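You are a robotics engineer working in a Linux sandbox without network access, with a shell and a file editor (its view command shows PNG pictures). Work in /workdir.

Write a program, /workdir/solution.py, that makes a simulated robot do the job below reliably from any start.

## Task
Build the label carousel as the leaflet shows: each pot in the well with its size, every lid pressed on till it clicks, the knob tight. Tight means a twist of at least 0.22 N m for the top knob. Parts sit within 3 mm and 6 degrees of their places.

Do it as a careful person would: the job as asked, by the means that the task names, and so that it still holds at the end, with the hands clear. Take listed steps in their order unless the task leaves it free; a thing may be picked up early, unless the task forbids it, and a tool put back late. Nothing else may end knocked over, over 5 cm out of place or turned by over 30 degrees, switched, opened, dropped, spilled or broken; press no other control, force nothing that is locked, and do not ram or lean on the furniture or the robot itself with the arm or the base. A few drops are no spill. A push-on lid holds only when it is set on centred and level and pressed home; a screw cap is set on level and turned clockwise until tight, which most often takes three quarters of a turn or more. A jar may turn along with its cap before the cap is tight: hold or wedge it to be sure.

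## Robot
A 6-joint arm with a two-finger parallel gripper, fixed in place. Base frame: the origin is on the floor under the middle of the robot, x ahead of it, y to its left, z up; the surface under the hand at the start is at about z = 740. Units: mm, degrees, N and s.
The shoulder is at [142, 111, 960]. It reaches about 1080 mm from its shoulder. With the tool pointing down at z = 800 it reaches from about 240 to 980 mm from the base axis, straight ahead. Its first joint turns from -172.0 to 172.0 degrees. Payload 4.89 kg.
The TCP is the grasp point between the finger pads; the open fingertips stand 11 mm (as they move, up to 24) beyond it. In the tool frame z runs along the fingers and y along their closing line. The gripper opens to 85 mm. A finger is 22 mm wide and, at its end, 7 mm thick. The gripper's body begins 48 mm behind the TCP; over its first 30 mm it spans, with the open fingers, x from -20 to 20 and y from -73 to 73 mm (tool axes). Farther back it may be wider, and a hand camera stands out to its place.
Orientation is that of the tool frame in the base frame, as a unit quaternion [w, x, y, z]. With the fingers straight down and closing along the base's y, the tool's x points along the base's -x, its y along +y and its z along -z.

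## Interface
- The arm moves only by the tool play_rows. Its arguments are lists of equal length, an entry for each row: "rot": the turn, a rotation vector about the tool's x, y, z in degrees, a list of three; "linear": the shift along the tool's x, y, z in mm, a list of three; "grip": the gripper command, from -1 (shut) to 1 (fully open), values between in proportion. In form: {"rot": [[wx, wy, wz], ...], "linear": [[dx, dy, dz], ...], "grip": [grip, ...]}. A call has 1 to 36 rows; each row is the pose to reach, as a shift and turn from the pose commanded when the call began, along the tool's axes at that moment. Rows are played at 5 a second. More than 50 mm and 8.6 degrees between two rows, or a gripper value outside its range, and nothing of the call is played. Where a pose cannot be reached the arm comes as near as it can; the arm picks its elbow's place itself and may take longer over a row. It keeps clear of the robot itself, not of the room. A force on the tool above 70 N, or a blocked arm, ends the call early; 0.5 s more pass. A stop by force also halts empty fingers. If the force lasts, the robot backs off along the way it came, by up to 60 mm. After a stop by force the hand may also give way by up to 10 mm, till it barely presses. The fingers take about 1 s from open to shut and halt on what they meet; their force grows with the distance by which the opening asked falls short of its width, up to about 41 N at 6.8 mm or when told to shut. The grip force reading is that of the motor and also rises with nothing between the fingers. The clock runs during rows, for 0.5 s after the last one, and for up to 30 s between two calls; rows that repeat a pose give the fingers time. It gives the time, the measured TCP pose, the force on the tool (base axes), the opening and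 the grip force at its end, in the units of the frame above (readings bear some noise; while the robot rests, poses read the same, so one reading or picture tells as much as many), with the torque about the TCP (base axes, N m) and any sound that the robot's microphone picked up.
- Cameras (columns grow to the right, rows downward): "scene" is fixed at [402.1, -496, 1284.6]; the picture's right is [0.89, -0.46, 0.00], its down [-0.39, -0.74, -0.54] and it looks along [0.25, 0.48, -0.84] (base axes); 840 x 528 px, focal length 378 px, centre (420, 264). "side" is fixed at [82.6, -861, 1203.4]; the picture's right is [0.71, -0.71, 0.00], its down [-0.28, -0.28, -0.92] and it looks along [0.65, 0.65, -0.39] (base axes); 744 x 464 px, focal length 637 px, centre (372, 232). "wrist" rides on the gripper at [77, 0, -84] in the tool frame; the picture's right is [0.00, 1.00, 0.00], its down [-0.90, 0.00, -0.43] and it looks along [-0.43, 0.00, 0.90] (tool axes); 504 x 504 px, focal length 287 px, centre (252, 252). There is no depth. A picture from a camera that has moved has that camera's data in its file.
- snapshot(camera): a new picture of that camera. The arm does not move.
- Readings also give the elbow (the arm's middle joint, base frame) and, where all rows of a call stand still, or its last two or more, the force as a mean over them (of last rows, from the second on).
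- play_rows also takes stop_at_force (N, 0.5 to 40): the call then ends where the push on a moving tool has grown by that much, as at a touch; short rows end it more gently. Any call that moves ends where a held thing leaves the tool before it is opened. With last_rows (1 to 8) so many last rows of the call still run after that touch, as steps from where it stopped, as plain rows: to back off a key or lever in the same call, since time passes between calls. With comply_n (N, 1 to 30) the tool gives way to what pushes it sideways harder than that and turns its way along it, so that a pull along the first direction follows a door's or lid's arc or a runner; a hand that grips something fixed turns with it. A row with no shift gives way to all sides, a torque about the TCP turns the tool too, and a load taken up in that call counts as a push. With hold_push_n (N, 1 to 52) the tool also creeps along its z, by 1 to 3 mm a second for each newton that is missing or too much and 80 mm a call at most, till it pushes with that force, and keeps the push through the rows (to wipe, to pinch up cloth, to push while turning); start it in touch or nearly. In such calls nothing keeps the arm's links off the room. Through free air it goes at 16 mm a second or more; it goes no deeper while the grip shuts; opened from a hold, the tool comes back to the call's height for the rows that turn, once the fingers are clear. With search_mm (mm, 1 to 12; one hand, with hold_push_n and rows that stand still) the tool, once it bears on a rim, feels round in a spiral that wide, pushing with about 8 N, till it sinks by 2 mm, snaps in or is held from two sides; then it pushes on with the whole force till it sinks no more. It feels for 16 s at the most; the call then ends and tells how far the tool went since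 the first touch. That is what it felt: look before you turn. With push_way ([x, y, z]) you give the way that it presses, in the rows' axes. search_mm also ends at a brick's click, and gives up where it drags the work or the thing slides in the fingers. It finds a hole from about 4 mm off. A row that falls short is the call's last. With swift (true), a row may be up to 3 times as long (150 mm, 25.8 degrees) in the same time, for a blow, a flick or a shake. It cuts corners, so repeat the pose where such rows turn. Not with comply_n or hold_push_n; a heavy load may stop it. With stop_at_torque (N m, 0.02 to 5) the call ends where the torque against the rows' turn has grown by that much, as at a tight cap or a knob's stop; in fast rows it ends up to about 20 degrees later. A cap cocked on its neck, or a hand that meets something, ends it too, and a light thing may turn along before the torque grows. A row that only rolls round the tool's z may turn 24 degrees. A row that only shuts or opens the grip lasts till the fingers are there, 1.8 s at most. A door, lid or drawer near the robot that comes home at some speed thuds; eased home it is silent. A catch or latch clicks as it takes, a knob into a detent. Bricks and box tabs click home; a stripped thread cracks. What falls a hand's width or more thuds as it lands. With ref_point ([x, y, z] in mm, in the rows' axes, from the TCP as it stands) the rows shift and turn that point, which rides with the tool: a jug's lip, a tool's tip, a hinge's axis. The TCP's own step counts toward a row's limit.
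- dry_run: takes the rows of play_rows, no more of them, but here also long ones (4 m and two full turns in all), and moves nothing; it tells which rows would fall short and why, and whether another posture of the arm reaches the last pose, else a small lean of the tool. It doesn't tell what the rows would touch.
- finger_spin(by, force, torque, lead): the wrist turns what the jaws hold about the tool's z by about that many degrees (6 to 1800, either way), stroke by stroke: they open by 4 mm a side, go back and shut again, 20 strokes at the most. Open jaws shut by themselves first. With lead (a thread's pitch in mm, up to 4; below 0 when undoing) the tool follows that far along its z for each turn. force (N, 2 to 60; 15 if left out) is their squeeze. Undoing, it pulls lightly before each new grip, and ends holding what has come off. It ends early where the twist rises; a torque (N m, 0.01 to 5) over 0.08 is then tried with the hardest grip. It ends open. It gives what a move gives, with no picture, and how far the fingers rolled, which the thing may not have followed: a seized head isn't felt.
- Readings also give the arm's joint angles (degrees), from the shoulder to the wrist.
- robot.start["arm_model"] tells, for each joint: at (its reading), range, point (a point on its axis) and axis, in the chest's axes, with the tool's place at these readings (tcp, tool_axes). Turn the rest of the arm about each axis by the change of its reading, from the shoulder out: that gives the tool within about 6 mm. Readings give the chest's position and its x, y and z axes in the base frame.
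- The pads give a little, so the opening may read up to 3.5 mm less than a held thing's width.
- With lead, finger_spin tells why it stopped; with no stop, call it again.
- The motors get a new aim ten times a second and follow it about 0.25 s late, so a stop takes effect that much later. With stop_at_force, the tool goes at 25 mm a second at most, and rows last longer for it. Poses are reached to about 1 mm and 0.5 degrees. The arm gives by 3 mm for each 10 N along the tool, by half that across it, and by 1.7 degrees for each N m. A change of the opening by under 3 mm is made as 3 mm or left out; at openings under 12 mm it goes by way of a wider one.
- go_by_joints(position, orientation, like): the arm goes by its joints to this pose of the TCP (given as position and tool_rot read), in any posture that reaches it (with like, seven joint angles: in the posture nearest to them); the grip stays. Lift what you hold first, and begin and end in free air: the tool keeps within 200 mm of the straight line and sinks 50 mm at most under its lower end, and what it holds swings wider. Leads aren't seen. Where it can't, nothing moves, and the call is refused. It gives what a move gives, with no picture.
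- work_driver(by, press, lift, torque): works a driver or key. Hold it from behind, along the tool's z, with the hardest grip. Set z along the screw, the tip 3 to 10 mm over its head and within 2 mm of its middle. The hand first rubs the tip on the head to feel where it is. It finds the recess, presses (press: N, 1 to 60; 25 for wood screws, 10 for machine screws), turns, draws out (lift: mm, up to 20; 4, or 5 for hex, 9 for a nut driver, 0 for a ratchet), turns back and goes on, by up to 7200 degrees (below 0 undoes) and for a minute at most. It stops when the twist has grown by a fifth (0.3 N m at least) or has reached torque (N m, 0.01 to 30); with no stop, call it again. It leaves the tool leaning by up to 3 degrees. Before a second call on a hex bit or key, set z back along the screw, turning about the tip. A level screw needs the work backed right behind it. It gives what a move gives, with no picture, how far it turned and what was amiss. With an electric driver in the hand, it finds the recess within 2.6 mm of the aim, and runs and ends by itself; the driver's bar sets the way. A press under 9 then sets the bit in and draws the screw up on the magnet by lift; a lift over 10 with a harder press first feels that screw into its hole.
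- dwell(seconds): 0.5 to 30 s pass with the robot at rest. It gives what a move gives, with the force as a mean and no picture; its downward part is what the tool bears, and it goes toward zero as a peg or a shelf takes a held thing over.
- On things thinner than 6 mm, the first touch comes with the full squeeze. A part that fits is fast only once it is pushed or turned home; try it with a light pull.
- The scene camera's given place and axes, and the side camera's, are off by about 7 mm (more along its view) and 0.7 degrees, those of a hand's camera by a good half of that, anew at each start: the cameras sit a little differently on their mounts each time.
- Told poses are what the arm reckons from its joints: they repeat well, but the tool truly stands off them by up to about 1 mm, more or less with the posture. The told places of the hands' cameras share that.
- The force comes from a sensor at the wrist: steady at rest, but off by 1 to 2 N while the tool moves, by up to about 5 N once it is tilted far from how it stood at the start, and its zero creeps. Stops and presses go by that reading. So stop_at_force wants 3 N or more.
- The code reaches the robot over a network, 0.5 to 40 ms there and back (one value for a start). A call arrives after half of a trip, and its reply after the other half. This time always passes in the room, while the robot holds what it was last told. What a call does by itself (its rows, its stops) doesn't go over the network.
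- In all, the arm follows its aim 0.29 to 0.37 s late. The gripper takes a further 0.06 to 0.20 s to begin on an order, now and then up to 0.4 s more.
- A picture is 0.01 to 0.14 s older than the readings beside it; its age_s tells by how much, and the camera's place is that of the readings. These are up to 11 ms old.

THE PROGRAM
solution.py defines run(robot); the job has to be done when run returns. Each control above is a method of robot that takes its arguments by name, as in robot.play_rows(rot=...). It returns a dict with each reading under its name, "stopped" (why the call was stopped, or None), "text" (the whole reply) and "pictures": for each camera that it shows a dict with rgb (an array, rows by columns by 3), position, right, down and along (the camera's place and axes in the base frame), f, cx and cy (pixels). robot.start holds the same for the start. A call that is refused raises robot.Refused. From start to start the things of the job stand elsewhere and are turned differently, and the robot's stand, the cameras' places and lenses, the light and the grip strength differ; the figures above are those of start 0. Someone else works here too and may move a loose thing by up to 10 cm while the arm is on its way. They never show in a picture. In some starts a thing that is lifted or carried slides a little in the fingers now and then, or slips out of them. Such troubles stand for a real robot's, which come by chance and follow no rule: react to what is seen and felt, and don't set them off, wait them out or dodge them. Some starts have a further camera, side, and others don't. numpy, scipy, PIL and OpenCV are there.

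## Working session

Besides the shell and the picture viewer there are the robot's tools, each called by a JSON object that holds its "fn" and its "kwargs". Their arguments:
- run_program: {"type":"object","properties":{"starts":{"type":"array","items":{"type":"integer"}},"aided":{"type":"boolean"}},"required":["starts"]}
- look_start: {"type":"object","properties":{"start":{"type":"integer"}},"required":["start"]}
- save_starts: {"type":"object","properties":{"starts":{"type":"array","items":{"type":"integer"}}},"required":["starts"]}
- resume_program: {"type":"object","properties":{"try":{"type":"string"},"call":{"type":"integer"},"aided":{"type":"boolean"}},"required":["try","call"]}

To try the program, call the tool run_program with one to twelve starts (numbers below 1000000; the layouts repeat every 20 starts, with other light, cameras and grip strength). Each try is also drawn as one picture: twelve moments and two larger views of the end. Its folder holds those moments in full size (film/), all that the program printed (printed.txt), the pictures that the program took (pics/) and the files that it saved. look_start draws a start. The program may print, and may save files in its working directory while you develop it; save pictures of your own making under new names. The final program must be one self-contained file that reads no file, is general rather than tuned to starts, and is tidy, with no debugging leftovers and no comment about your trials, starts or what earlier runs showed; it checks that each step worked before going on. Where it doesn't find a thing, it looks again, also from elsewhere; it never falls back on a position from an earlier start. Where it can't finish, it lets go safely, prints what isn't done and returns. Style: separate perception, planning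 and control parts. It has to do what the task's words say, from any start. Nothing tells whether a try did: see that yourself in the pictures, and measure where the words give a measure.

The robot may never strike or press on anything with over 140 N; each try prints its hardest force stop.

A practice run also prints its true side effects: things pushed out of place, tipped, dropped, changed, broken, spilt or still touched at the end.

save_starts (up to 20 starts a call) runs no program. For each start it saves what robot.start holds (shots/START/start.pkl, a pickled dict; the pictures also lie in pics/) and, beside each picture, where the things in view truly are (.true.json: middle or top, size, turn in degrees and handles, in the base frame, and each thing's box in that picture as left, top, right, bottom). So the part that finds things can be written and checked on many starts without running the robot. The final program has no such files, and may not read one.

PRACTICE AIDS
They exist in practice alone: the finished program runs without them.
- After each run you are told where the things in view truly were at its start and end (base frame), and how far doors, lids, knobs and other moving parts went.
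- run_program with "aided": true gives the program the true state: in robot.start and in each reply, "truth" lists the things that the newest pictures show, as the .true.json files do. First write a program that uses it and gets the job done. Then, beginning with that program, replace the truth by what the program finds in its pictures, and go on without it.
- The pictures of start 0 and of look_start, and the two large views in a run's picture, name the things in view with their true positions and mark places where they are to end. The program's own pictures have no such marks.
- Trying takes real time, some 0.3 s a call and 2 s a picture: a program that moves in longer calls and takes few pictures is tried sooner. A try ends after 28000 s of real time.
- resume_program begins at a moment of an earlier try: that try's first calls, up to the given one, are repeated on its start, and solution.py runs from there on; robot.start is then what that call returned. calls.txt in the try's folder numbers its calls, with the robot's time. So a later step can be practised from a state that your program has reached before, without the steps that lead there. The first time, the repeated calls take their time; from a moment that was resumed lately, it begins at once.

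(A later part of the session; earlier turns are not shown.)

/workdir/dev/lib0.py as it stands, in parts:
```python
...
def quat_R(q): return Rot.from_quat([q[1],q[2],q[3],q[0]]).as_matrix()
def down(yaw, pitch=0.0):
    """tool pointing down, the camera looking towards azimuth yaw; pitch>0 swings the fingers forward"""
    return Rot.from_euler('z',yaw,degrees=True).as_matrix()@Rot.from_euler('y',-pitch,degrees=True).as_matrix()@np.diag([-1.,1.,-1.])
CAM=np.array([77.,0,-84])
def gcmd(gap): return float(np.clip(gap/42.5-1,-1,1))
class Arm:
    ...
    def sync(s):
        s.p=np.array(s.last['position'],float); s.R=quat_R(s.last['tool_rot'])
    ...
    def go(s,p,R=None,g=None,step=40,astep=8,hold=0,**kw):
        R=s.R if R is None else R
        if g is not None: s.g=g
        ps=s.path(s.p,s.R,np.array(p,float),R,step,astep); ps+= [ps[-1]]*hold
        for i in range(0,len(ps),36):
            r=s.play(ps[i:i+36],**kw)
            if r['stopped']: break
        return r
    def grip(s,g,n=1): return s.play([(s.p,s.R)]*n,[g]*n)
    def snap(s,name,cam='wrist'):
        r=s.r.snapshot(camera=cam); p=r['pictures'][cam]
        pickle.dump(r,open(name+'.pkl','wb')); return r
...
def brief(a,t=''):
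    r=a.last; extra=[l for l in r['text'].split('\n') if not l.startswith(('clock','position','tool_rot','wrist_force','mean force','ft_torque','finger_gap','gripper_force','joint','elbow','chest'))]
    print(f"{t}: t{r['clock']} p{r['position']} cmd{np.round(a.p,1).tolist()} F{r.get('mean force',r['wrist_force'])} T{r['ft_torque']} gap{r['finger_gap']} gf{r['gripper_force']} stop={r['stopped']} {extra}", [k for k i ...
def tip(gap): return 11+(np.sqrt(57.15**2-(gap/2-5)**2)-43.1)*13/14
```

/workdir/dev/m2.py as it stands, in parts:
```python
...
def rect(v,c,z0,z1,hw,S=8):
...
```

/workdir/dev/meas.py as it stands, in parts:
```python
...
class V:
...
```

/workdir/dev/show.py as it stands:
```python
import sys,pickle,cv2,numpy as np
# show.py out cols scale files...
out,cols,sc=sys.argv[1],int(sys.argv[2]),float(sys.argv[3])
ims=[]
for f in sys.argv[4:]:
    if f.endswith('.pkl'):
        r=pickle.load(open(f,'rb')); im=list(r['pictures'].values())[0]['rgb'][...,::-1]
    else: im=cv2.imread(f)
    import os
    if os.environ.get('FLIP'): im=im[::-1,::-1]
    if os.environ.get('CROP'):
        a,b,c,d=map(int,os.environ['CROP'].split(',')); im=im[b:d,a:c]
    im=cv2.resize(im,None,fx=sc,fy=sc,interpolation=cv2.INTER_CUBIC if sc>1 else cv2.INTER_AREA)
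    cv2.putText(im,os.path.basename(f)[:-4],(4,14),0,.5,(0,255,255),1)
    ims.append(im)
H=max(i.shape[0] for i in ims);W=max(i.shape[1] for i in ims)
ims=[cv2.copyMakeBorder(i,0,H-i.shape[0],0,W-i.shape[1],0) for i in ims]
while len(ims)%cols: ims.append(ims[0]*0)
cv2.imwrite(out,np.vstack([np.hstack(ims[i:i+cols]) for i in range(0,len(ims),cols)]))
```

View /workdir/tmp/a.png

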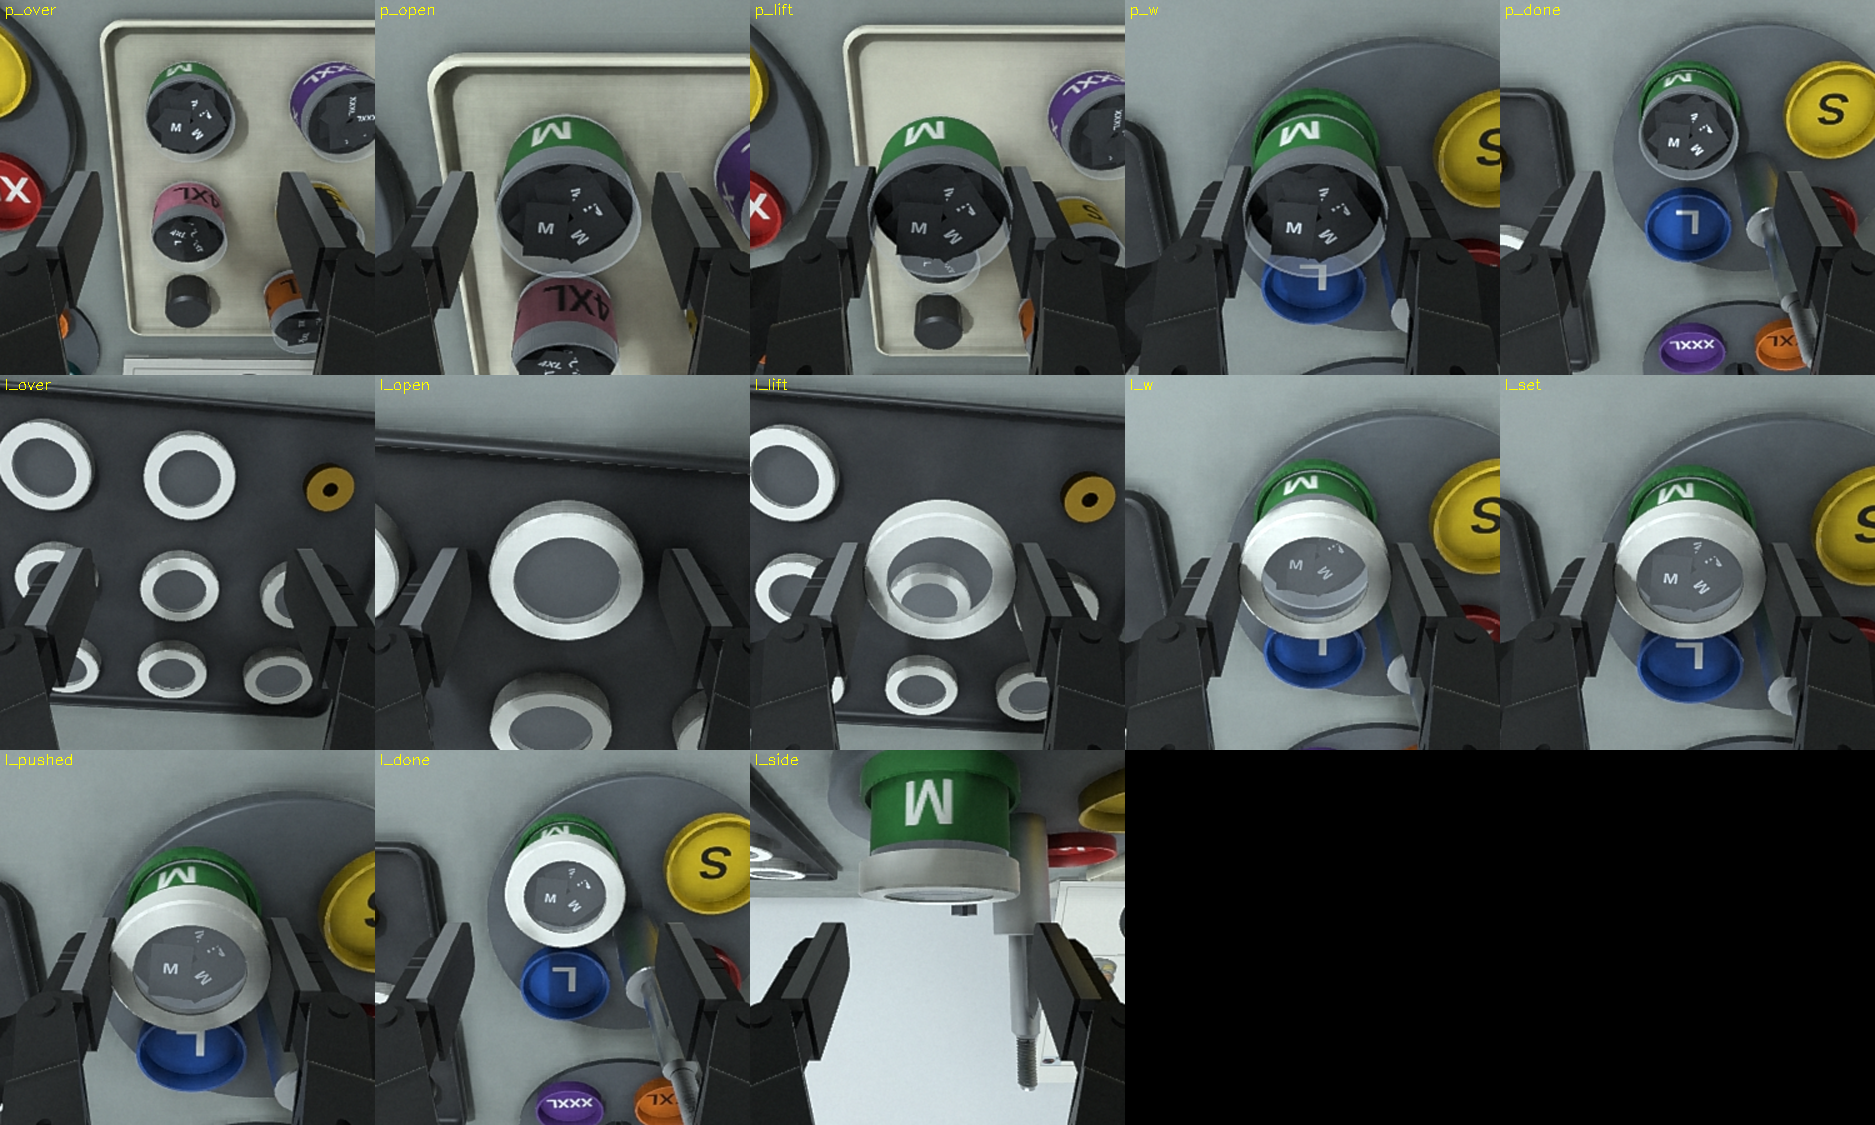

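```bash
cd /workdir; tail -6 runs/005_start0/calls.txt; cat >> dev/lib0.py <<'E'
def exact(a,p,R=None,n=3):
    p=np.array(p,float); a.go(p,R,hold=2)
    for i in range(n):
        e=p-np.array(a.last['position'])
        if np.linalg.norm(e)<.25: break
        a.go(a.p+e,hold=1); brief(a,'  corr')
E
sed -i 's/stop={r\[.stopped.\]} {extra}"/{[e[:110] for e in extra]}"/' dev/lib0.py
cat > dev/e4.py <<'E'
def run(robot):
    a=Arm(robot); a.g=gcmd(64)
    F=np.array([640.27,-223.17]); yaw=-3.84
    well=lambda k:F+56*np.array([np.cos(np.radians(yaw+45+90*k)),np.sin(np.radians(yaw+45+90*k))])
    W=well(2)
    a.go([*W,830],down(yaw),g=gcmd(30),hold=4)
    a.go([*W,810],step=1,stop_at_force=4); brief(a,'touch')
    for i in range(10):
        a.go(a.p-[0,0,1.5],hold=2); brief(a,'push')
    a.go([*W,830]); a.go([*W,810],step=1,stop_at_force=4); brief(a,'touch')
    a.go([*W,920])
    T=[854.3,-231.1]
    a.go([*T,920],down(0),g=gcmd(45)); z=784-22+tip(27)
    a.go([*T,z+30]); exact(a,[*T,z]); brief(a,'down'); a.snap('t_open')
    a.grip(-1); brief(a,'grip'); a.snap('t_grip')
    a.go([*T,z+140],step=20,hold=3); brief(a,'lift'); a.snap('t_lift')
    a.go([*F,z+140],down(yaw),step=25); exact(a,[*F,z+133]); brief(a,'over'); a.snap('t_over')
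    a.go([*F,z+60],step=3,stop_at_force=5); brief(a,'set'); a.snap('t_set')
    a.grip(gcmd(45)); brief(a,'open')
    a.go([*F,920],hold=2); a.snap('t_done')
    C=[626.3,-388.1]
    a.go([*C,920],down(0)); z=744+1.5+tip(27); a.go([*C,z+20]); exact(a,[*C,z]); a.snap('c_open')
    a.grip(gcmd(22)); brief(a,'grip')
    a.go([*C,z+140],step=25,hold=3); brief(a,'lift'); a.snap('c_lift')
    a.go([*F,z+140],down(yaw),step=25); exact(a,[*F,z+127]); brief(a,'over'); a.snap('c_over')
    a.go([*F,z+100],step=2,stop_at_force=4); brief(a,'set'); a.snap('c_set')
    a.grip(gcmd(48)); brief(a,'open')
    a.go([*F,920],hold=2); a.snap('c_done')
    K=[784.3,-68.1]
    a.go([*K,920],down(0)); z=744+5+tip(33); a.go([*K,z+30]); exact(a,[*K,z]); a.snap('k_open')
    a.grip(gcmd(27)); brief(a,'grip')
    a.go([*K,z+140],step=25,hold=3); brief(a,'lift'); a.snap('k_lift')
    a.go([*F,z+140],down(yaw),step=25); exact(a,[*F,z+127]); brief(a,'over'); a.snap('k_over')
    a.go([*F,z+105],step=1,stop_at_force=4); brief(a,'set'); a.snap('k_set'); print(z)
E
cat dev/lib0.py dev/e4.py > solution.py
```

```text
55 79.5 s play_rows
56 81.0 s play_rows
57 81.0 s snapshot
58 82.3 s play_rows
59 84.8 s play_rows
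60 84.8 s snapshot
```

{"fn": "resume_program", "kwargs": {"try": "005_start0", "call": 56}}

```text
start 0: the program ran to its end; ended at 181 s after 76 calls; force stops 0; side effects: carousel knob is still touched; picture: runs/006_start0/film.png
truly, at the start (base frame, mm): carousel foot middle [641.0, -222.0, 804.0], turned -94.0 degrees; upper tier middle [855.0, -230.0, 762.0], turned -90.0 degrees; label pot middle [705.0, 15.0, 762.0], turned -109.0 degrees; label pot middle [625.0, -67.0, 762.0], turned -75.0 degrees; label pot middle [785.0, 97.0, 762.0], turned -90.0 degrees; label pot middle [625.0, 97.0, 762.0], turned -108.0 degrees; label pot middle [785.0, 15.0, 762.0], turned -94.0 degrees; label pot middle [625.0, 15.0, 762.0], turned -75.0 degrees; label pot middle [705.0, -67.0, 762.0], turned -106.0 degrees; label pot middle [705.0, 97.0, 762.0], turned -67.0 degrees; collar middle [627.0, -387.0, 748.0], turned -95.0 degrees; pot lid middle [620.0, -469.0, 749.0], turned 175.0 degrees; pot lid middle [614.0, -550.0, 749.0], turned 175.0 degrees; pot lid middle [706.0, -393.0, 749.0], turned 175.0 degrees; pot lid middle [700.0, -475.0, 749.0], turned 175.0 degrees; pot lid middle [693.0, -557.0, 749.0], turned 175.0 degrees
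truly, at the end (base frame, mm): carousel foot middle [641.0, -222.0, 804.0], turned -94.0 degrees; upper tier middle [641.0, -223.0, 828.0], turned -94.0 degrees; label pot middle [705.0, 15.0, 762.0], turned -109.0 degrees; label pot middle [600.0, -260.0, 772.0], turned -80.0 degrees; label pot middle [785.0, 97.0, 762.0], turned -90.0 degrees; label pot middle [625.0, 97.0, 762.0], turned -108.0 degrees; label pot middle [785.0, 15.0, 762.0], turned -94.0 degrees; label pot middle [625.0, 15.0, 762.0], turned -75.0 degrees; label pot middle [705.0, -67.0, 762.0], turned -106.0 degrees; label pot middle [705.0, 97.0, 762.0], turned -67.0 degrees; collar middle [641.0, -223.0, 854.0], turned -99.0 degrees; pot lid middle [600.0, -260.0, 788.0], turned 166.0 degrees; pot lid middle [614.0, -550.0, 749.0], turned 175.0 degrees; pot lid middle [706.0, -393.0, 749.0], turned 175.0 degrees; pot lid middle [700.0, -475.0, 749.0], turned 175.0 degrees; pot lid middle [693.0, -557.0, 749.0], turned 175.0 degrees
43.9 p[626.1, -388.1, 769.8] cmd[626.8, -387.6, 768.5] F[0.12, 0.56, -0.27] T[-0.07, 0.02, -0.01] gap26.9 gf24.0 [] []
lift: t146.5 p[625.4, -387.5, 910.2] cmd[626.3, -388.1, 909.0] F[-0.01, 0.84, -0.96] T[-0.05, -0.02, -0.01] gap26.9 gf23.6 [] []
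  corr: t151.0 p[640.3, -222.8, 895.8] cmd[640.2, -223.5, 896.1] F[0.3, 0.5, -0.4] T[-0.06, 0.03, 0.0] gap26.9 gf23.5 [] []
  corr: t152.1 p[639.7, -223.6, 896.8] cmd[640.2, -223.9, 896.3] F[0.7, 0.5, -0.6] T[-0.07, 0.07, 0.0] gap26.9 gf23.4 [] []
  corr: t153.2 p[640.3, -222.7, 895.7] cmd[640.8, -223.5, 895.4] F[0.5, 0.3, -1.2] T[-0.05, 0.05, 0.02] gap26.9 gf23.3 [] []
over: t153.2 p[640.3, -222.7, 895.7] cmd[640.8, -223.5, 895.4] F[0.5, 0.3, -1.2] T[-0.05, 0.05, 0.02] gap26.9 gf23.3 [] []
set: t156.5 p[640.6, -223.1, 875.5] cmd[640.6, -223.1, 875.5] F[0.4, 0.7, 0.4] T[-0.12, 0.01, 0.0] gap26.9 gf23.8 ['stopped in row 14: the force on the tool changed by as much as was asked; the commanded pose now lies on the r'] ['stopped in row 14']
open: t157.8 p[640.6, -223.1, 875.6] cmd[640.6, -223.1, 875.5] F[0.03, 0.8, 0.05] T[-0.09, -0.01, 0.0] gap47.9 gf0.1 [] []
  corr: t164.9 p[784.2, -67.9, 772.2] cmd[784.8, -67.6, 773.3] F[0.0, 0.8, -0.2] T[-0.11, 0.0, -0.01] gap47.9 gf0.0 [] []
  corr: t166.0 p[784.1, -68.0, 772.1] cmd[784.9, -67.8, 773.1] F[0.6, 0.9, -0.1] T[-0.13, 0.08, -0.01] gap47.9 gf0.0 [] []
  corr: t167.1 p[784.1, -68.0, 772.1] cmd[785.1, -67.9, 772.9] F[0.1, 1.3, -0.2] T[-0.19, 0.01, -0.01] gap47.9 gf0.1 [] []
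grip: t169.3 p[784.8, -68.6, 772.1] cmd[785.1, -67.9, 772.9] F[0.23, 0.74, -0.26] T[-0.11, 0.0, 0.0] gap33.9 gf35.7 [] []
lift: t171.9 p[784.6, -68.2, 910.7] cmd[784.3, -68.1, 912.0] F[0.08, 0.21, -0.83] T[-0.03, -0.01, -0.01] gap33.9 gf35.8 [] []
  corr: t176.8 p[640.2, -223.1, 899.3] cmd[640.3, -223.2, 898.6] F[0.1, 1.1, 0.0] T[-0.15, 0.01, 0.01] gap33.9 gf35.9 [] []
  corr: t177.9 p[640.2, -223.1, 899.3] cmd[640.4, -223.3, 898.3] F[0.4, 1.3, -0.4] T[-0.18, 0.06, 0.0] gap33.9 gf35.6 [] []
  corr: t179.0 p[640.1, -223.2, 898.2] cmd[640.5, -223.4, 897.9] F[-0.1, 0.7, 0.5] T[-0.1, -0.03, 0.01] gap33.9 gf35.8 [] []
over: t179.0 p[640.1, -223.2, 898.2] cmd[640.5, -223.4, 897.9] F[-0.1, 0.7, 0.5] T[-0.1, -0.03, 0.01] gap33.9 gf35.8 [] []
set: t180.6 p[640.3, -222.6, 894.9] cmd[640.3, -222.6, 894.9] F[2.4, 3.5, -0.3] T[-0.09, 0.06, 0.02] gap33.9 gf35.6 ['stopped in row 5: the force on the tool changed by as much as was asked; the commanded pose now lies on the ro'] ['stopped in row 5']
771.9609297242432
```

```bash
cd /workdir; D=runs/006_start0; head -28 $D/printed.txt | cut -c1-200; tail -2 $D/calls.txt;  CROP=102,150,402,450 python3 dev/show.py tmp/a.png 5 1.25 $D/t_{open,lift,over,set,done}.pkl $D/c_{open,lift,over,set,done}.pkl $D/k_{open,lift,over,set}.pkl
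```

```text
touch: t86.5 p[598.0, -259.4, 817.8] cmd[598.0, -259.4, 817.8] F[0.5, 1.0, 0.7] T[-0.13, 0.03, 0.01] gap30.1 gf0.1 ['stopped in row 17: the force on the tool changed by as much as was asked; the comma
push: t87.8 p[598.1, -259.5, 817.6] cmd[598.0, -259.4, 816.3] F[0.04, 1.11, 3.79] T[-0.1, 0.11, 0.02] gap30.1 gf0.1 [] []
push: t89.1 p[598.3, -259.6, 817.5] cmd[598.0, -259.4, 814.8] F[-0.26, 1.35, 6.5] T[-0.18, 0.05, 0.01] gap30.1 gf0.1 [] []
push: t90.4 p[598.4, -259.7, 817.4] cmd[598.0, -259.4, 813.3] F[-0.39, 1.52, 8.93] T[-0.1, 0.04, 0.01] gap30.1 gf0.2 [] []
push: t91.7 p[598.9, -260.3, 817.0] cmd[598.0, -259.4, 811.8] F[-0.77, 1.73, 12.96] T[-0.07, 0.09, 0.01] gap30.4 gf1.2 [] []
push: t93.0 p[598.9, -260.4, 816.9] cmd[598.0, -259.4, 810.3] F[-0.11, 1.48, 15.39] T[-0.05, 0.08, 0.01] gap30.4 gf1.7 [] []
push: t94.3 p[598.9, -260.5, 816.8] cmd[598.0, -259.4, 808.8] F[-0.29, 1.72, 17.79] T[-0.07, 0.1, 0.0] gap30.4 gf2.5 [] []
push: t95.6 p[598.9, -260.3, 815.9] cmd[598.0, -259.4, 807.3] F[-1.06, 2.77, 20.7] T[-0.07, 0.12, -0.01] gap30.8 gf2.6 ['heard: snap'] ['heard']
push: t96.9 p[598.9, -260.3, 815.8] cmd[598.0, -259.4, 805.8] F[-1.2, 2.94, 22.71] T[0.05, 0.11, -0.01] gap30.8 gf2.9 [] []
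push: t99.0 p[598.9, -260.2, 816.0] cmd[598.0, -259.4, 804.3] F[-2.19, 3.31, 27.04] T[0.08, 0.18, 0.0] gap28.7 gf10.1 [] []
push: t100.2 p[599.0, -260.2, 815.9] cmd[598.0, -259.4, 802.8] F[-2.69, 3.45, 29.56] T[0.08, 0.16, 0.0] gap28.7 gf9.6 [] []
touch: t104.9 p[598.0, -260.5, 816.8] cmd[598.0, -260.5, 816.8] F[0.5, 0.4, 0.9] T[-0.05, 0.08, 0.02] gap30.1 gf0.1 ['stopped in row 16: the force on the tool changed by as much as was asked; the comm
  corr: t112.0 p[854.6, -231.2, 786.0] cmd[854.9, -231.6, 786.0] F[0.5, -0.3, -0.1] T[0.05, 0.07, 0.0] gap45.1 gf0.1 [] []
  corr: t113.1 p[854.6, -231.1, 784.9] cmd[854.6, -231.5, 785.5] F[0.4, 0.3, 0.2] T[-0.03, 0.05, 0.01] gap45.1 gf0.0 [] []
  corr: t114.2 p[854.7, -231.2, 785.9] cmd[854.3, -231.5, 786.0] F[0.1, 0.2, -0.7] T[-0.02, 0.02, 0.0] gap45.1 gf0.0 [] []
down: t114.2 p[854.7, -231.2, 785.9] cmd[854.3, -231.5, 786.0] F[0.1, 0.2, -0.7] T[-0.02, 0.02, 0.0] gap45.1 gf0.0 [] []
grip: t115.8 p[854.7, -231.2, 786.0] cmd[854.3, -231.5, 786.0] F[0.5, 0.48, -0.1] T[-0.08, 0.21, -0.05] gap26.2 gf41.3 [] []
lift: t118.5 p[854.2, -231.0, 924.8] cmd[854.3, -231.1, 925.5] F[-0.12, 0.48, -1.67] T[-0.02, -0.02, -0.02] gap26.2 gf40.4 [] []
  corr: t123.4 p[639.9, -223.6, 918.7] cmd[639.9, -223.5, 918.8] F[-0.6, 0.5, -1.1] T[-0.05, -0.09, 0.02] gap26.2 gf41.2 [] []
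  corr: t124.5 p[640.6, -222.8, 918.4] cmd[640.3, -223.1, 918.6] F[0.1, -0.2, -1.5] T[0.03, 0.01, 0.01] gap26.2 gf40.5 [] []
  corr: t125.6 p[640.0, -223.7, 918.9] cmd[640.0, -223.5, 918.6] F[0.0, 0.3, -1.7] T[-0.04, -0.01, 0.0] gap26.2 gf41.1 [] []
over: t125.6 p[640.0, -223.7, 918.9] cmd[640.0, -223.5, 918.6] F[0.0, 0.3, -1.7] T[-0.04, -0.01, 0.0] gap26.2 gf41.1 [] []
set: t131.3 p[640.1, -223.2, 851.9] cmd[640.1, -223.2, 851.9] F[0.0, 0.6, -0.2] T[-0.11, -0.07, 0.01] gap26.2 gf41.0 ['stopped in row 25: the force on the tool changed by as much as was asked; the com
open: t132.6 p[640.1, -223.2, 851.9] cmd[640.1, -223.2, 851.9] F[-0.18, 0.77, -0.27] T[-0.14, -0.02, 0.0] gap44.8 gf0.1 [] []
  corr: t139.7 p[626.3, -388.0, 769.4] cmd[626.3, -388.2, 768.5] F[0.4, 0.6, 0.2] T[-0.08, 0.04, 0.01] gap44.8 gf0.1 [] []
  corr: t140.8 p[625.8, -388.8, 768.5] cmd[626.3, -388.3, 768.1] F[0.3, 0.7, -0.1] T[-0.08, 0.03, 0.01] gap44.8 gf0.1 [] []
  corr: t141.9 p[626.1, -388.0, 769.7] cmd[626.8, -387.6, 768.5] F[0.0, 0.6, -0.3] T[-0.07, -0.01, -0.01] gap44.8 gf0.1 [] []
grip: t143.9 p[626.1, -388.1, 769.8] cmd[626.8, -387.6, 768.5] F[0.12, 0.56, -0.27] T[-0.07, 0.02, -0.01] gap26.9 gf24.0 [] []
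131 180.6 s play_rows
132 180.6 s snapshot
```

View /workdir/tmp/a.png

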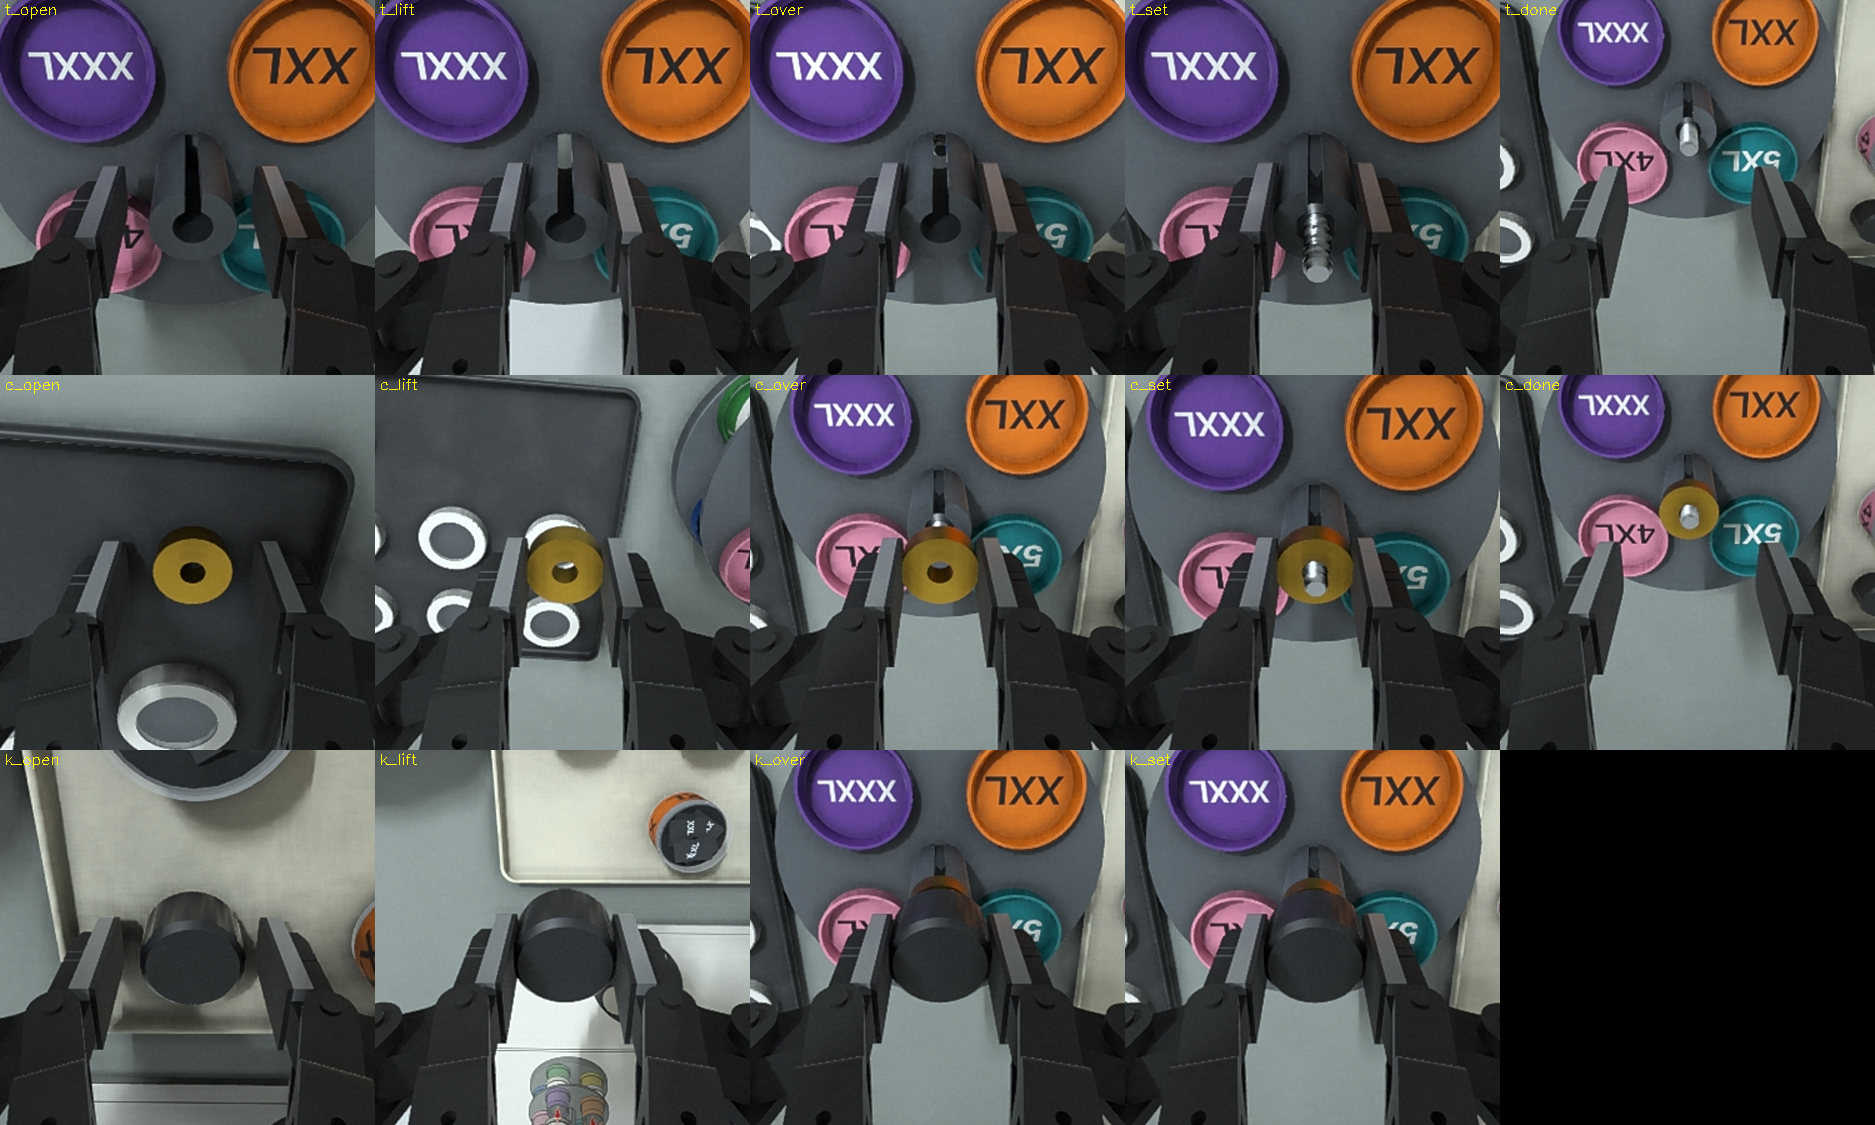

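```bash
cd /workdir; cat > dev/e5.py <<'E'
def full(a,t):
    brief(a,t); print('    ',[l for l in a.last['text'].split('\n') if not l.startswith(('clock','position','wrist_force','mean force','ft_torque','finger_gap','gripper_force','elbow','chest'))])
def run(robot):
    a=Arm(robot); a.g=gcmd(27)
    a.last=robot.dwell(seconds=.5); full(a,'dwell')
    a.go(a.p-[0,0,1.5],hold=2); brief(a,'push')
    for i in range(5):
        a.last=robot.finger_spin(by=720,force=30,torque=0.3,lead=1.25); a.sync(); full(a,'spin'); a.snap(f'k{i}')
        print({k:v for k,v in a.last.items() if k not in ('text','pictures','truth')} if i==0 else '')
        if 'twist' in a.last['text']: break
E
cat dev/lib0.py dev/e5.py > solution.py
```

```text
(no output)
```

{"fn": "resume_program", "kwargs": {"try": "006_start0", "call": 131}}

```text
start 0: the program ran to its end; ended at 368 s after 10 calls; force stops 0; side effects: none; picture: runs/007_start0/film.png
truly, at the start (base frame, mm): carousel foot middle [641.0, -222.0, 804.0], turned -94.0 degrees; upper tier middle [855.0, -230.0, 762.0], turned -90.0 degrees; label pot middle [705.0, 15.0, 762.0], turned -109.0 degrees; label pot middle [625.0, -67.0, 762.0], turned -75.0 degrees; label pot middle [785.0, 97.0, 762.0], turned -90.0 degrees; label pot middle [625.0, 97.0, 762.0], turned -108.0 degrees; label pot middle [785.0, 15.0, 762.0], turned -94.0 degrees; label pot middle [625.0, 15.0, 762.0], turned -75.0 degrees; label pot middle [705.0, -67.0, 762.0], turned -106.0 degrees; label pot middle [705.0, 97.0, 762.0], turned -67.0 degrees; collar middle [627.0, -387.0, 748.0], turned -95.0 degrees; pot lid middle [620.0, -469.0, 749.0], turned 175.0 degrees; pot lid middle [614.0, -550.0, 749.0], turned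 175.0 degrees; pot lid middle [706.0, -393.0, 749.0], turned 175.0 degrees; pot lid middle [700.0, -475.0, 749.0], turned 175.0 degrees; pot lid middle [693.0, -557.0, 749.0], turned 175.0 degrees
truly, at the end (base frame, mm): carousel foot middle [641.0, -222.0, 804.0], turned -94.0 degrees; upper tier middle [640.0, -223.0, 828.0], turned -93.0 degrees; label pot middle [705.0, 15.0, 762.0], turned -109.0 degrees; label pot middle [599.0, -260.0, 772.0], turned -80.0 degrees; label pot middle [785.0, 97.0, 762.0], turned -90.0 degrees; label pot middle [625.0, 97.0, 762.0], turned -108.0 degrees; label pot middle [785.0, 15.0, 762.0], turned -94.0 degrees; label pot middle [625.0, 15.0, 762.0], turned -75.0 degrees; label pot middle [705.0, -67.0, 762.0], turned -106.0 degrees; label pot middle [705.0, 97.0, 762.0], turned -67.0 degrees; collar middle [641.0, -223.0, 854.0], turned -99.0 degrees; pot lid middle [599.0, -260.0, 788.0], turned 166.0 degrees; pot lid middle [614.0, -550.0, 749.0], turned 175.0 degrees; pot lid middle [706.0, -393.0, 749.0], turned 175.0 degrees; pot lid middle [700.0, -475.0, 749.0], turned 175.0 degrees; pot lid middle [693.0, -557.0, 749.0], turned 175.0 degrees
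dwell: t181.6 p[640.4, -222.7, 894.8] cmd[640.4, -222.7, 894.8] F[2.07, 3.48, -0.38] T[-0.09, -0.02, 0.01] gap33.9 gf35.3 [] []
     ['tool_rot: [-0.004, 0.034, 0.999, -0.001]', 'joint angles: [-33.3, 24.6, 0.0, 97.7, 122.0, 90.3, -29.4]']
push: t182.9 p[640.4, -222.7, 894.8] cmd[640.4, -222.7, 893.3] F[1.67, 3.79, 1.7] T[-0.07, -0.01, 0.02] gap33.9 gf36.2 [] []
spin: t229.1 p[640.1, -222.7, 892.7] cmd[640.1, -222.7, 892.7] F[0.07, 0.75, -0.23] T[-0.13, 0.04, 0.01] gap50.8 gf0.2 ['fingers rolled: 720.0', 'strokes: 5'] ['fingers rolled', 'strokes']
     ['tool_rot: [-0.007, 1.0, -0.031, -0.002]', 'joint angles: [-33.7, 24.8, 0.0, 97.7, 121.8, 89.4, 149.8]', 'fingers rolled: 720.0', 'strokes: 5']
{'stopped': None, 'clock': 229.1, 'position': [640.1, -222.7, 892.7], 'tool_rot': [-0.007, 1.0, -0.031, -0.002], 'wrist_force': [0.2, 1.1, -0.2], 'mean force': [0.07, 0.75, -0.23], 'ft_torque': [-0.13, 0.04, 0.01], 'finger_gap': 50.8, 'gripper_force': 0.2, 'joint angles': [-33.7, 24.8, 0.0, 97.7, 121.8, 89.4, 149.8], 'elbow': [212.2, -92.9, 1345.9], 'chest position': [-0.0, 0.1, 959.9], 'chest axes': [[1.0, 0.0, 0.0], [0.0, 1.0, 0.0], [0.0, 0.0, 1.0]], 'fingers rolled': 720.0, 'strokes': 5}
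spin: t286.6 p[640.9, -222.8, 891.2] cmd[640.9, -222.8, 891.2] F[-0.14, -0.05, -0.1] T[-0.01, -0.05, 0.0] gap50.8 gf0.1 ['fingers rolled: 720.0', 'strokes: 5'] ['fingers rolled', 'strokes']
     ['tool_rot: [-0.006, 1.0, -0.029, -0.001]', 'joint angles: [-33.6, 24.9, 0.0, 97.7, 122.2, 89.5, 149.7]', 'fingers rolled: 720.0', 'strokes: 5']

spin: t344.2 p[640.8, -222.8, 889.5] cmd[640.8, -222.8, 889.5] F[-0.38, 0.61, -0.29] T[-0.07, -0.04, 0.0] gap50.8 gf0.1 ['fingers rolled: 720.0', 'strokes: 5'] ['fingers rolled', 'strokes']
     ['tool_rot: [-0.005, 1.0, -0.026, 0.002]', 'joint angles: [-33.7, 24.9, 0.0, 98.1, 122.9, 89.4, 149.3]', 'fingers rolled: 720.0', 'strokes: 5']

spin: t367.8 p[641.0, -223.0, 889.6] cmd[641.0, -223.0, 889.6] F[-0.03, 0.12, -0.08] T[-0.02, -0.03, 0.0] gap51.1 gf0.1 ['fingers rolled: 7.0', 'strokes: 2', 'stopped: the twist at the wrist rose to the torque asked for'] ['fingers rolled', 'strokes']
     ['tool_rot: [-0.003, 0.188, 0.982, 0.004]', 'joint angles: [-33.6, 25.1, 0.0, 97.8, 122.3, 89.7, -11.9]', 'fingers rolled: 7.0', 'strokes: 2', 'stopped: the twist at the wrist rose to the torque asked for']
```

```bash
cd /workdir; tail -11 runs/007_start0/calls.txt; cat > dev/e6.py <<'E'
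def run(robot):
    a=Arm(robot); a.g=gcmd(50)
    a.go(a.p,down(-3.84),hold=2); a.snap('a')
    a.grip(-1,3); brief(a,'grip')
    for i in range(25):
        a.go(a.p,a.R@Rot.from_euler('z',2 if i<10 else 4,degrees=True).as_matrix(),hold=2); 
        R=quat_R(a.last['tool_rot']); print(round(np.degrees(np.arctan2(-R[1,0],-R[0,0])),1),end=' '); brief(a,'turn')
    a.snap('b')
    a.grip(gcmd(50)); a.go(a.p+[0,0,40])
    a.go([540,-223,940],down(0)); R=down(0,60); a.go(np.array([500,-223,870])-R@CAM,R,hold=2); a.snap('side')
E
cat dev/lib0.py dev/e6.py > solution.py
```

```text
131 180.6 s play_rows
132 181.6 s dwell
133 182.9 s play_rows
134 229.1 s finger_spin
135 229.1 s snapshot
136 286.6 s finger_spin
137 286.6 s snapshot
138 344.2 s finger_spin
139 344.2 s snapshot
140 367.8 s finger_spin
141 367.8 s snapshot
```

{"fn": "resume_program", "kwargs": {"try": "007_start0", "call": 140}}

```text
start 0: the program ran to its end; ended at 412 s after 34 calls; force stops 0; side effects: none; picture: runs/008_start0/film.png
truly, at the start (base frame, mm): carousel foot middle [641.0, -222.0, 804.0], turned -94.0 degrees; upper tier middle [855.0, -230.0, 762.0], turned -90.0 degrees; label pot middle [705.0, 15.0, 762.0], turned -109.0 degrees; label pot middle [625.0, -67.0, 762.0], turned -75.0 degrees; label pot middle [785.0, 97.0, 762.0], turned -90.0 degrees; label pot middle [625.0, 97.0, 762.0], turned -108.0 degrees; label pot middle [785.0, 15.0, 762.0], turned -94.0 degrees; label pot middle [625.0, 15.0, 762.0], turned -75.0 degrees; label pot middle [705.0, -67.0, 762.0], turned -106.0 degrees; label pot middle [705.0, 97.0, 762.0], turned -67.0 degrees; collar middle [627.0, -387.0, 748.0], turned -95.0 degrees; pot lid middle [620.0, -469.0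, 749.0], turned 175.0 degrees; pot lid middle [614.0, -550.0, 749.0], turned 175.0 degrees; pot lid middle [706.0, -393.0, 749.0], turned 175.0 degrees; pot lid middle [700.0, -475.0, 749.0], turned 175.0 degrees; pot lid middle [693.0, -557.0, 749.0], turned 175.0 degrees
truly, at the end (base frame, mm): carousel foot middle [641.0, -222.0, 804.0], turned -94.0 degrees; upper tier middle [640.0, -223.0, 828.0], turned -94.0 degrees; label pot middle [705.0, 15.0, 762.0], turned -109.0 degrees; label pot middle [599.0, -260.0, 772.0], turned -80.0 degrees; label pot middle [785.0, 97.0, 762.0], turned -90.0 degrees; label pot middle [625.0, 97.0, 762.0], turned -108.0 degrees; label pot middle [785.0, 15.0, 762.0], turned -94.0 degrees; label pot middle [625.0, 15.0, 762.0], turned -75.0 degrees; label pot middle [705.0, -67.0, 762.0], turned -106.0 degrees; label pot middle [705.0, 97.0, 762.0], turned -67.0 degrees; collar middle [641.0, -223.0, 854.0], turned -99.0 degrees; pot lid middle [599.0, -260.0, 788.0], turned 165.0 degrees; pot lid middle [614.0, -550.0, 749.0], turned 175.0 degrees; pot lid middle [706.0, -393.0, 749.0], turned 175.0 degrees; pot lid middle [700.0, -475.0, 749.0], turned 175.0 degrees; pot lid middle [693.0, -557.0, 749.0], turned 175.0 degrees
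80.5 p[640.8, -223.0, 889.6] cmd[640.8, -223.1, 889.6] F[-0.11, -0.11, -0.27] T[0.17, -0.07, 0.45] gap33.9 gf40.4 [] []
-19.1 turn: t381.8 p[640.8, -223.0, 889.6] cmd[640.8, -223.1, 889.6] F[0.31, -0.14, -0.29] T[0.19, -0.07, 0.34] gap33.9 gf40.8 [] []
-21.3 turn: t383.1 p[640.7, -223.0, 889.6] cmd[640.8, -223.1, 889.6] F[-0.74, -0.41, -0.35] T[0.11, -0.17, 0.37] gap33.9 gf41.4 [] []
-23.4 turn: t384.4 p[640.7, -223.0, 889.5] cmd[640.8, -223.1, 889.6] F[-0.16, -0.4, -0.21] T[0.04, 0.01, 0.34] gap33.6 gf41.0 [] []
-27.4 turn: t385.8 p[640.7, -223.0, 889.5] cmd[640.8, -223.1, 889.6] F[-0.25, -0.23, -0.88] T[-0.07, 0.02, 0.23] gap33.6 gf41.1 [] []
-31.3 turn: t387.1 p[640.8, -223.0, 889.5] cmd[640.8, -223.1, 889.6] F[-0.05, -0.55, 0.06] T[0.18, -0.17, 0.29] gap33.2 gf41.2 [] []
-34.9 turn: t388.4 p[640.8, -223.1, 889.5] cmd[640.8, -223.1, 889.6] F[0.12, -0.34, -0.2] T[-0.09, 0.02, 0.59] gap32.9 gf41.2 [] []
-38.9 turn: t389.7 p[640.8, -223.1, 889.5] cmd[640.8, -223.1, 889.6] F[0.14, -0.4, 0.09] T[-0.16, 0.06, 0.69] gap32.9 gf40.6 [] []
-42.7 turn: t391.0 p[640.9, -223.2, 889.5] cmd[640.8, -223.1, 889.6] F[-0.32, -0.16, 0.08] T[0.0, -0.24, 0.69] gap33.2 gf40.5 [] []
-46.6 turn: t392.3 p[640.9, -223.2, 889.5] cmd[640.8, -223.1, 889.6] F[0.05, 0.0, -0.41] T[-0.23, 0.18, 0.76] gap33.2 gf40.4 [] []
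-50.9 turn: t393.6 p[640.9, -223.3, 889.4] cmd[640.8, -223.1, 889.6] F[-0.46, -0.23, 0.08] T[0.02, -0.1, 0.52] gap33.6 gf40.8 [] []
-55.0 turn: t394.9 p[640.8, -223.3, 889.4] cmd[640.8, -223.1, 889.6] F[-0.14, 0.04, 0.35] T[-0.05, -0.03, 0.53] gap33.9 gf40.9 [] []
-59.0 turn: t396.2 p[640.8, -223.3, 889.3] cmd[640.8, -223.1, 889.6] F[-0.41, 0.48, 0.03] T[-0.13, 0.12, 0.31] gap33.9 gf41.1 [] []
-63.3 turn: t397.5 p[640.8, -223.3, 889.3] cmd[640.8, -223.1, 889.6] F[-0.36, -0.19, 0.3] T[0.07, -0.19, 0.3] gap33.6 gf41.2 [] []
-67.7 turn: t398.8 p[640.7, -223.3, 889.3] cmd[640.8, -223.1, 889.6] F[-0.43, 0.58, 0.13] T[-0.22, 0.14, 0.15] gap33.6 gf40.7 [] []
-71.4 turn: t400.1 p[640.7, -223.3, 889.3] cmd[640.8, -223.1, 889.6] F[-0.28, 0.36, 0.21] T[-0.04, 0.01, 0.26] gap33.2 gf40.4 [] []
-74.7 turn: t401.4 p[640.6, -223.3, 889.3] cmd[640.8, -223.1, 889.6] F[-0.73, 0.58, -0.22] T[-0.08, 0.05, 0.62] gap32.9 gf41.0 [] []
-78.7 turn: t402.7 p[640.6, -223.2, 889.3] cmd[640.8, -223.1, 889.6] F[-0.92, 0.33, 0.29] T[-0.04, 0.1, 0.62] gap33.2 gf41.0 [] []
-82.9 turn: t404.0 p[640.6, -223.2, 889.2] cmd[640.8, -223.1, 889.6] F[-0.4, 0.01, 0.07] T[-0.03, -0.17, 0.54] gap33.6 gf41.4 [] []
```

```bash
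cd /workdir; D=runs/008_start0; head -9 $D/printed.txt | cut -c1-200; cd dev; python3 - <<'E'
from m2 import *
D='../runs/008_start0/'
a=rect(V(D+'side.pkl'),(640.27,-223.17),800,890,30)
b=cv2.resize(V(D+'a.pkl').rgb[200:440,132:372],(720,720),interpolation=cv2.INTER_CUBIC)
c=cv2.resize(V(D+'b.pkl').rgb[200:440,132:372],(720,720),interpolation=cv2.INTER_CUBIC)
cv2.imwrite('../tmp/a.png',np.hstack([a,b,c])[...,::-1])
E
```

```text
grip: t371.4 p[640.8, -222.9, 889.8] cmd[640.8, -223.1, 889.6] F[-0.07, 1.15, -0.1] T[-0.29, 0.05, 0.15] gap33.6 gf41.0 [] []
-5.5 turn: t372.7 p[640.8, -222.9, 889.8] cmd[640.8, -223.1, 889.6] F[-0.51, 0.37, 0.1] T[-0.32, -0.08, 0.36] gap33.6 gf40.6 [] []
-7.3 turn: t374.0 p[640.8, -222.9, 889.8] cmd[640.8, -223.1, 889.6] F[-0.11, -0.01, 0.11] T[-0.38, 0.06, 0.36] gap33.6 gf40.7 [] []
-9.3 turn: t375.3 p[640.8, -222.9, 889.8] cmd[640.8, -223.1, 889.6] F[-0.6, 0.07, 0.33] T[-0.28, 0.02, 0.42] gap33.9 gf40.7 [] []
-11.3 turn: t376.6 p[640.7, -222.9, 889.7] cmd[640.8, -223.1, 889.6] F[-1.0, 0.02, -0.06] T[-0.33, -0.05, 0.46] gap33.9 gf40.9 [] []
-13.1 turn: t377.9 p[640.7, -222.9, 889.7] cmd[640.8, -223.1, 889.6] F[-0.96, -0.12, -0.49] T[0.04, -0.13, 0.53] gap33.9 gf40.9 [] []
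-14.9 turn: t379.2 p[640.7, -222.9, 889.7] cmd[640.8, -223.1, 889.6] F[-0.44, 0.14, -0.32] T[-0.08, -0.09, 0.51] gap33.9 gf40.6 [] []
-17.1 turn: t380.5 p[640.8, -223.0, 889.6] cmd[640.8, -223.1, 889.6] F[-0.11, -0.11, -0.27] T[0.17, -0.07, 0.45] gap33.9 gf40.4 [] []
-19.1 turn: t381.8 p[640.8, -223.0, 889.6] cmd[640.8, -223.1, 889.6] F[0.31, -0.14, -0.29] T[0.19, -0.07, 0.34] gap33.9 gf40.8 [] []
```

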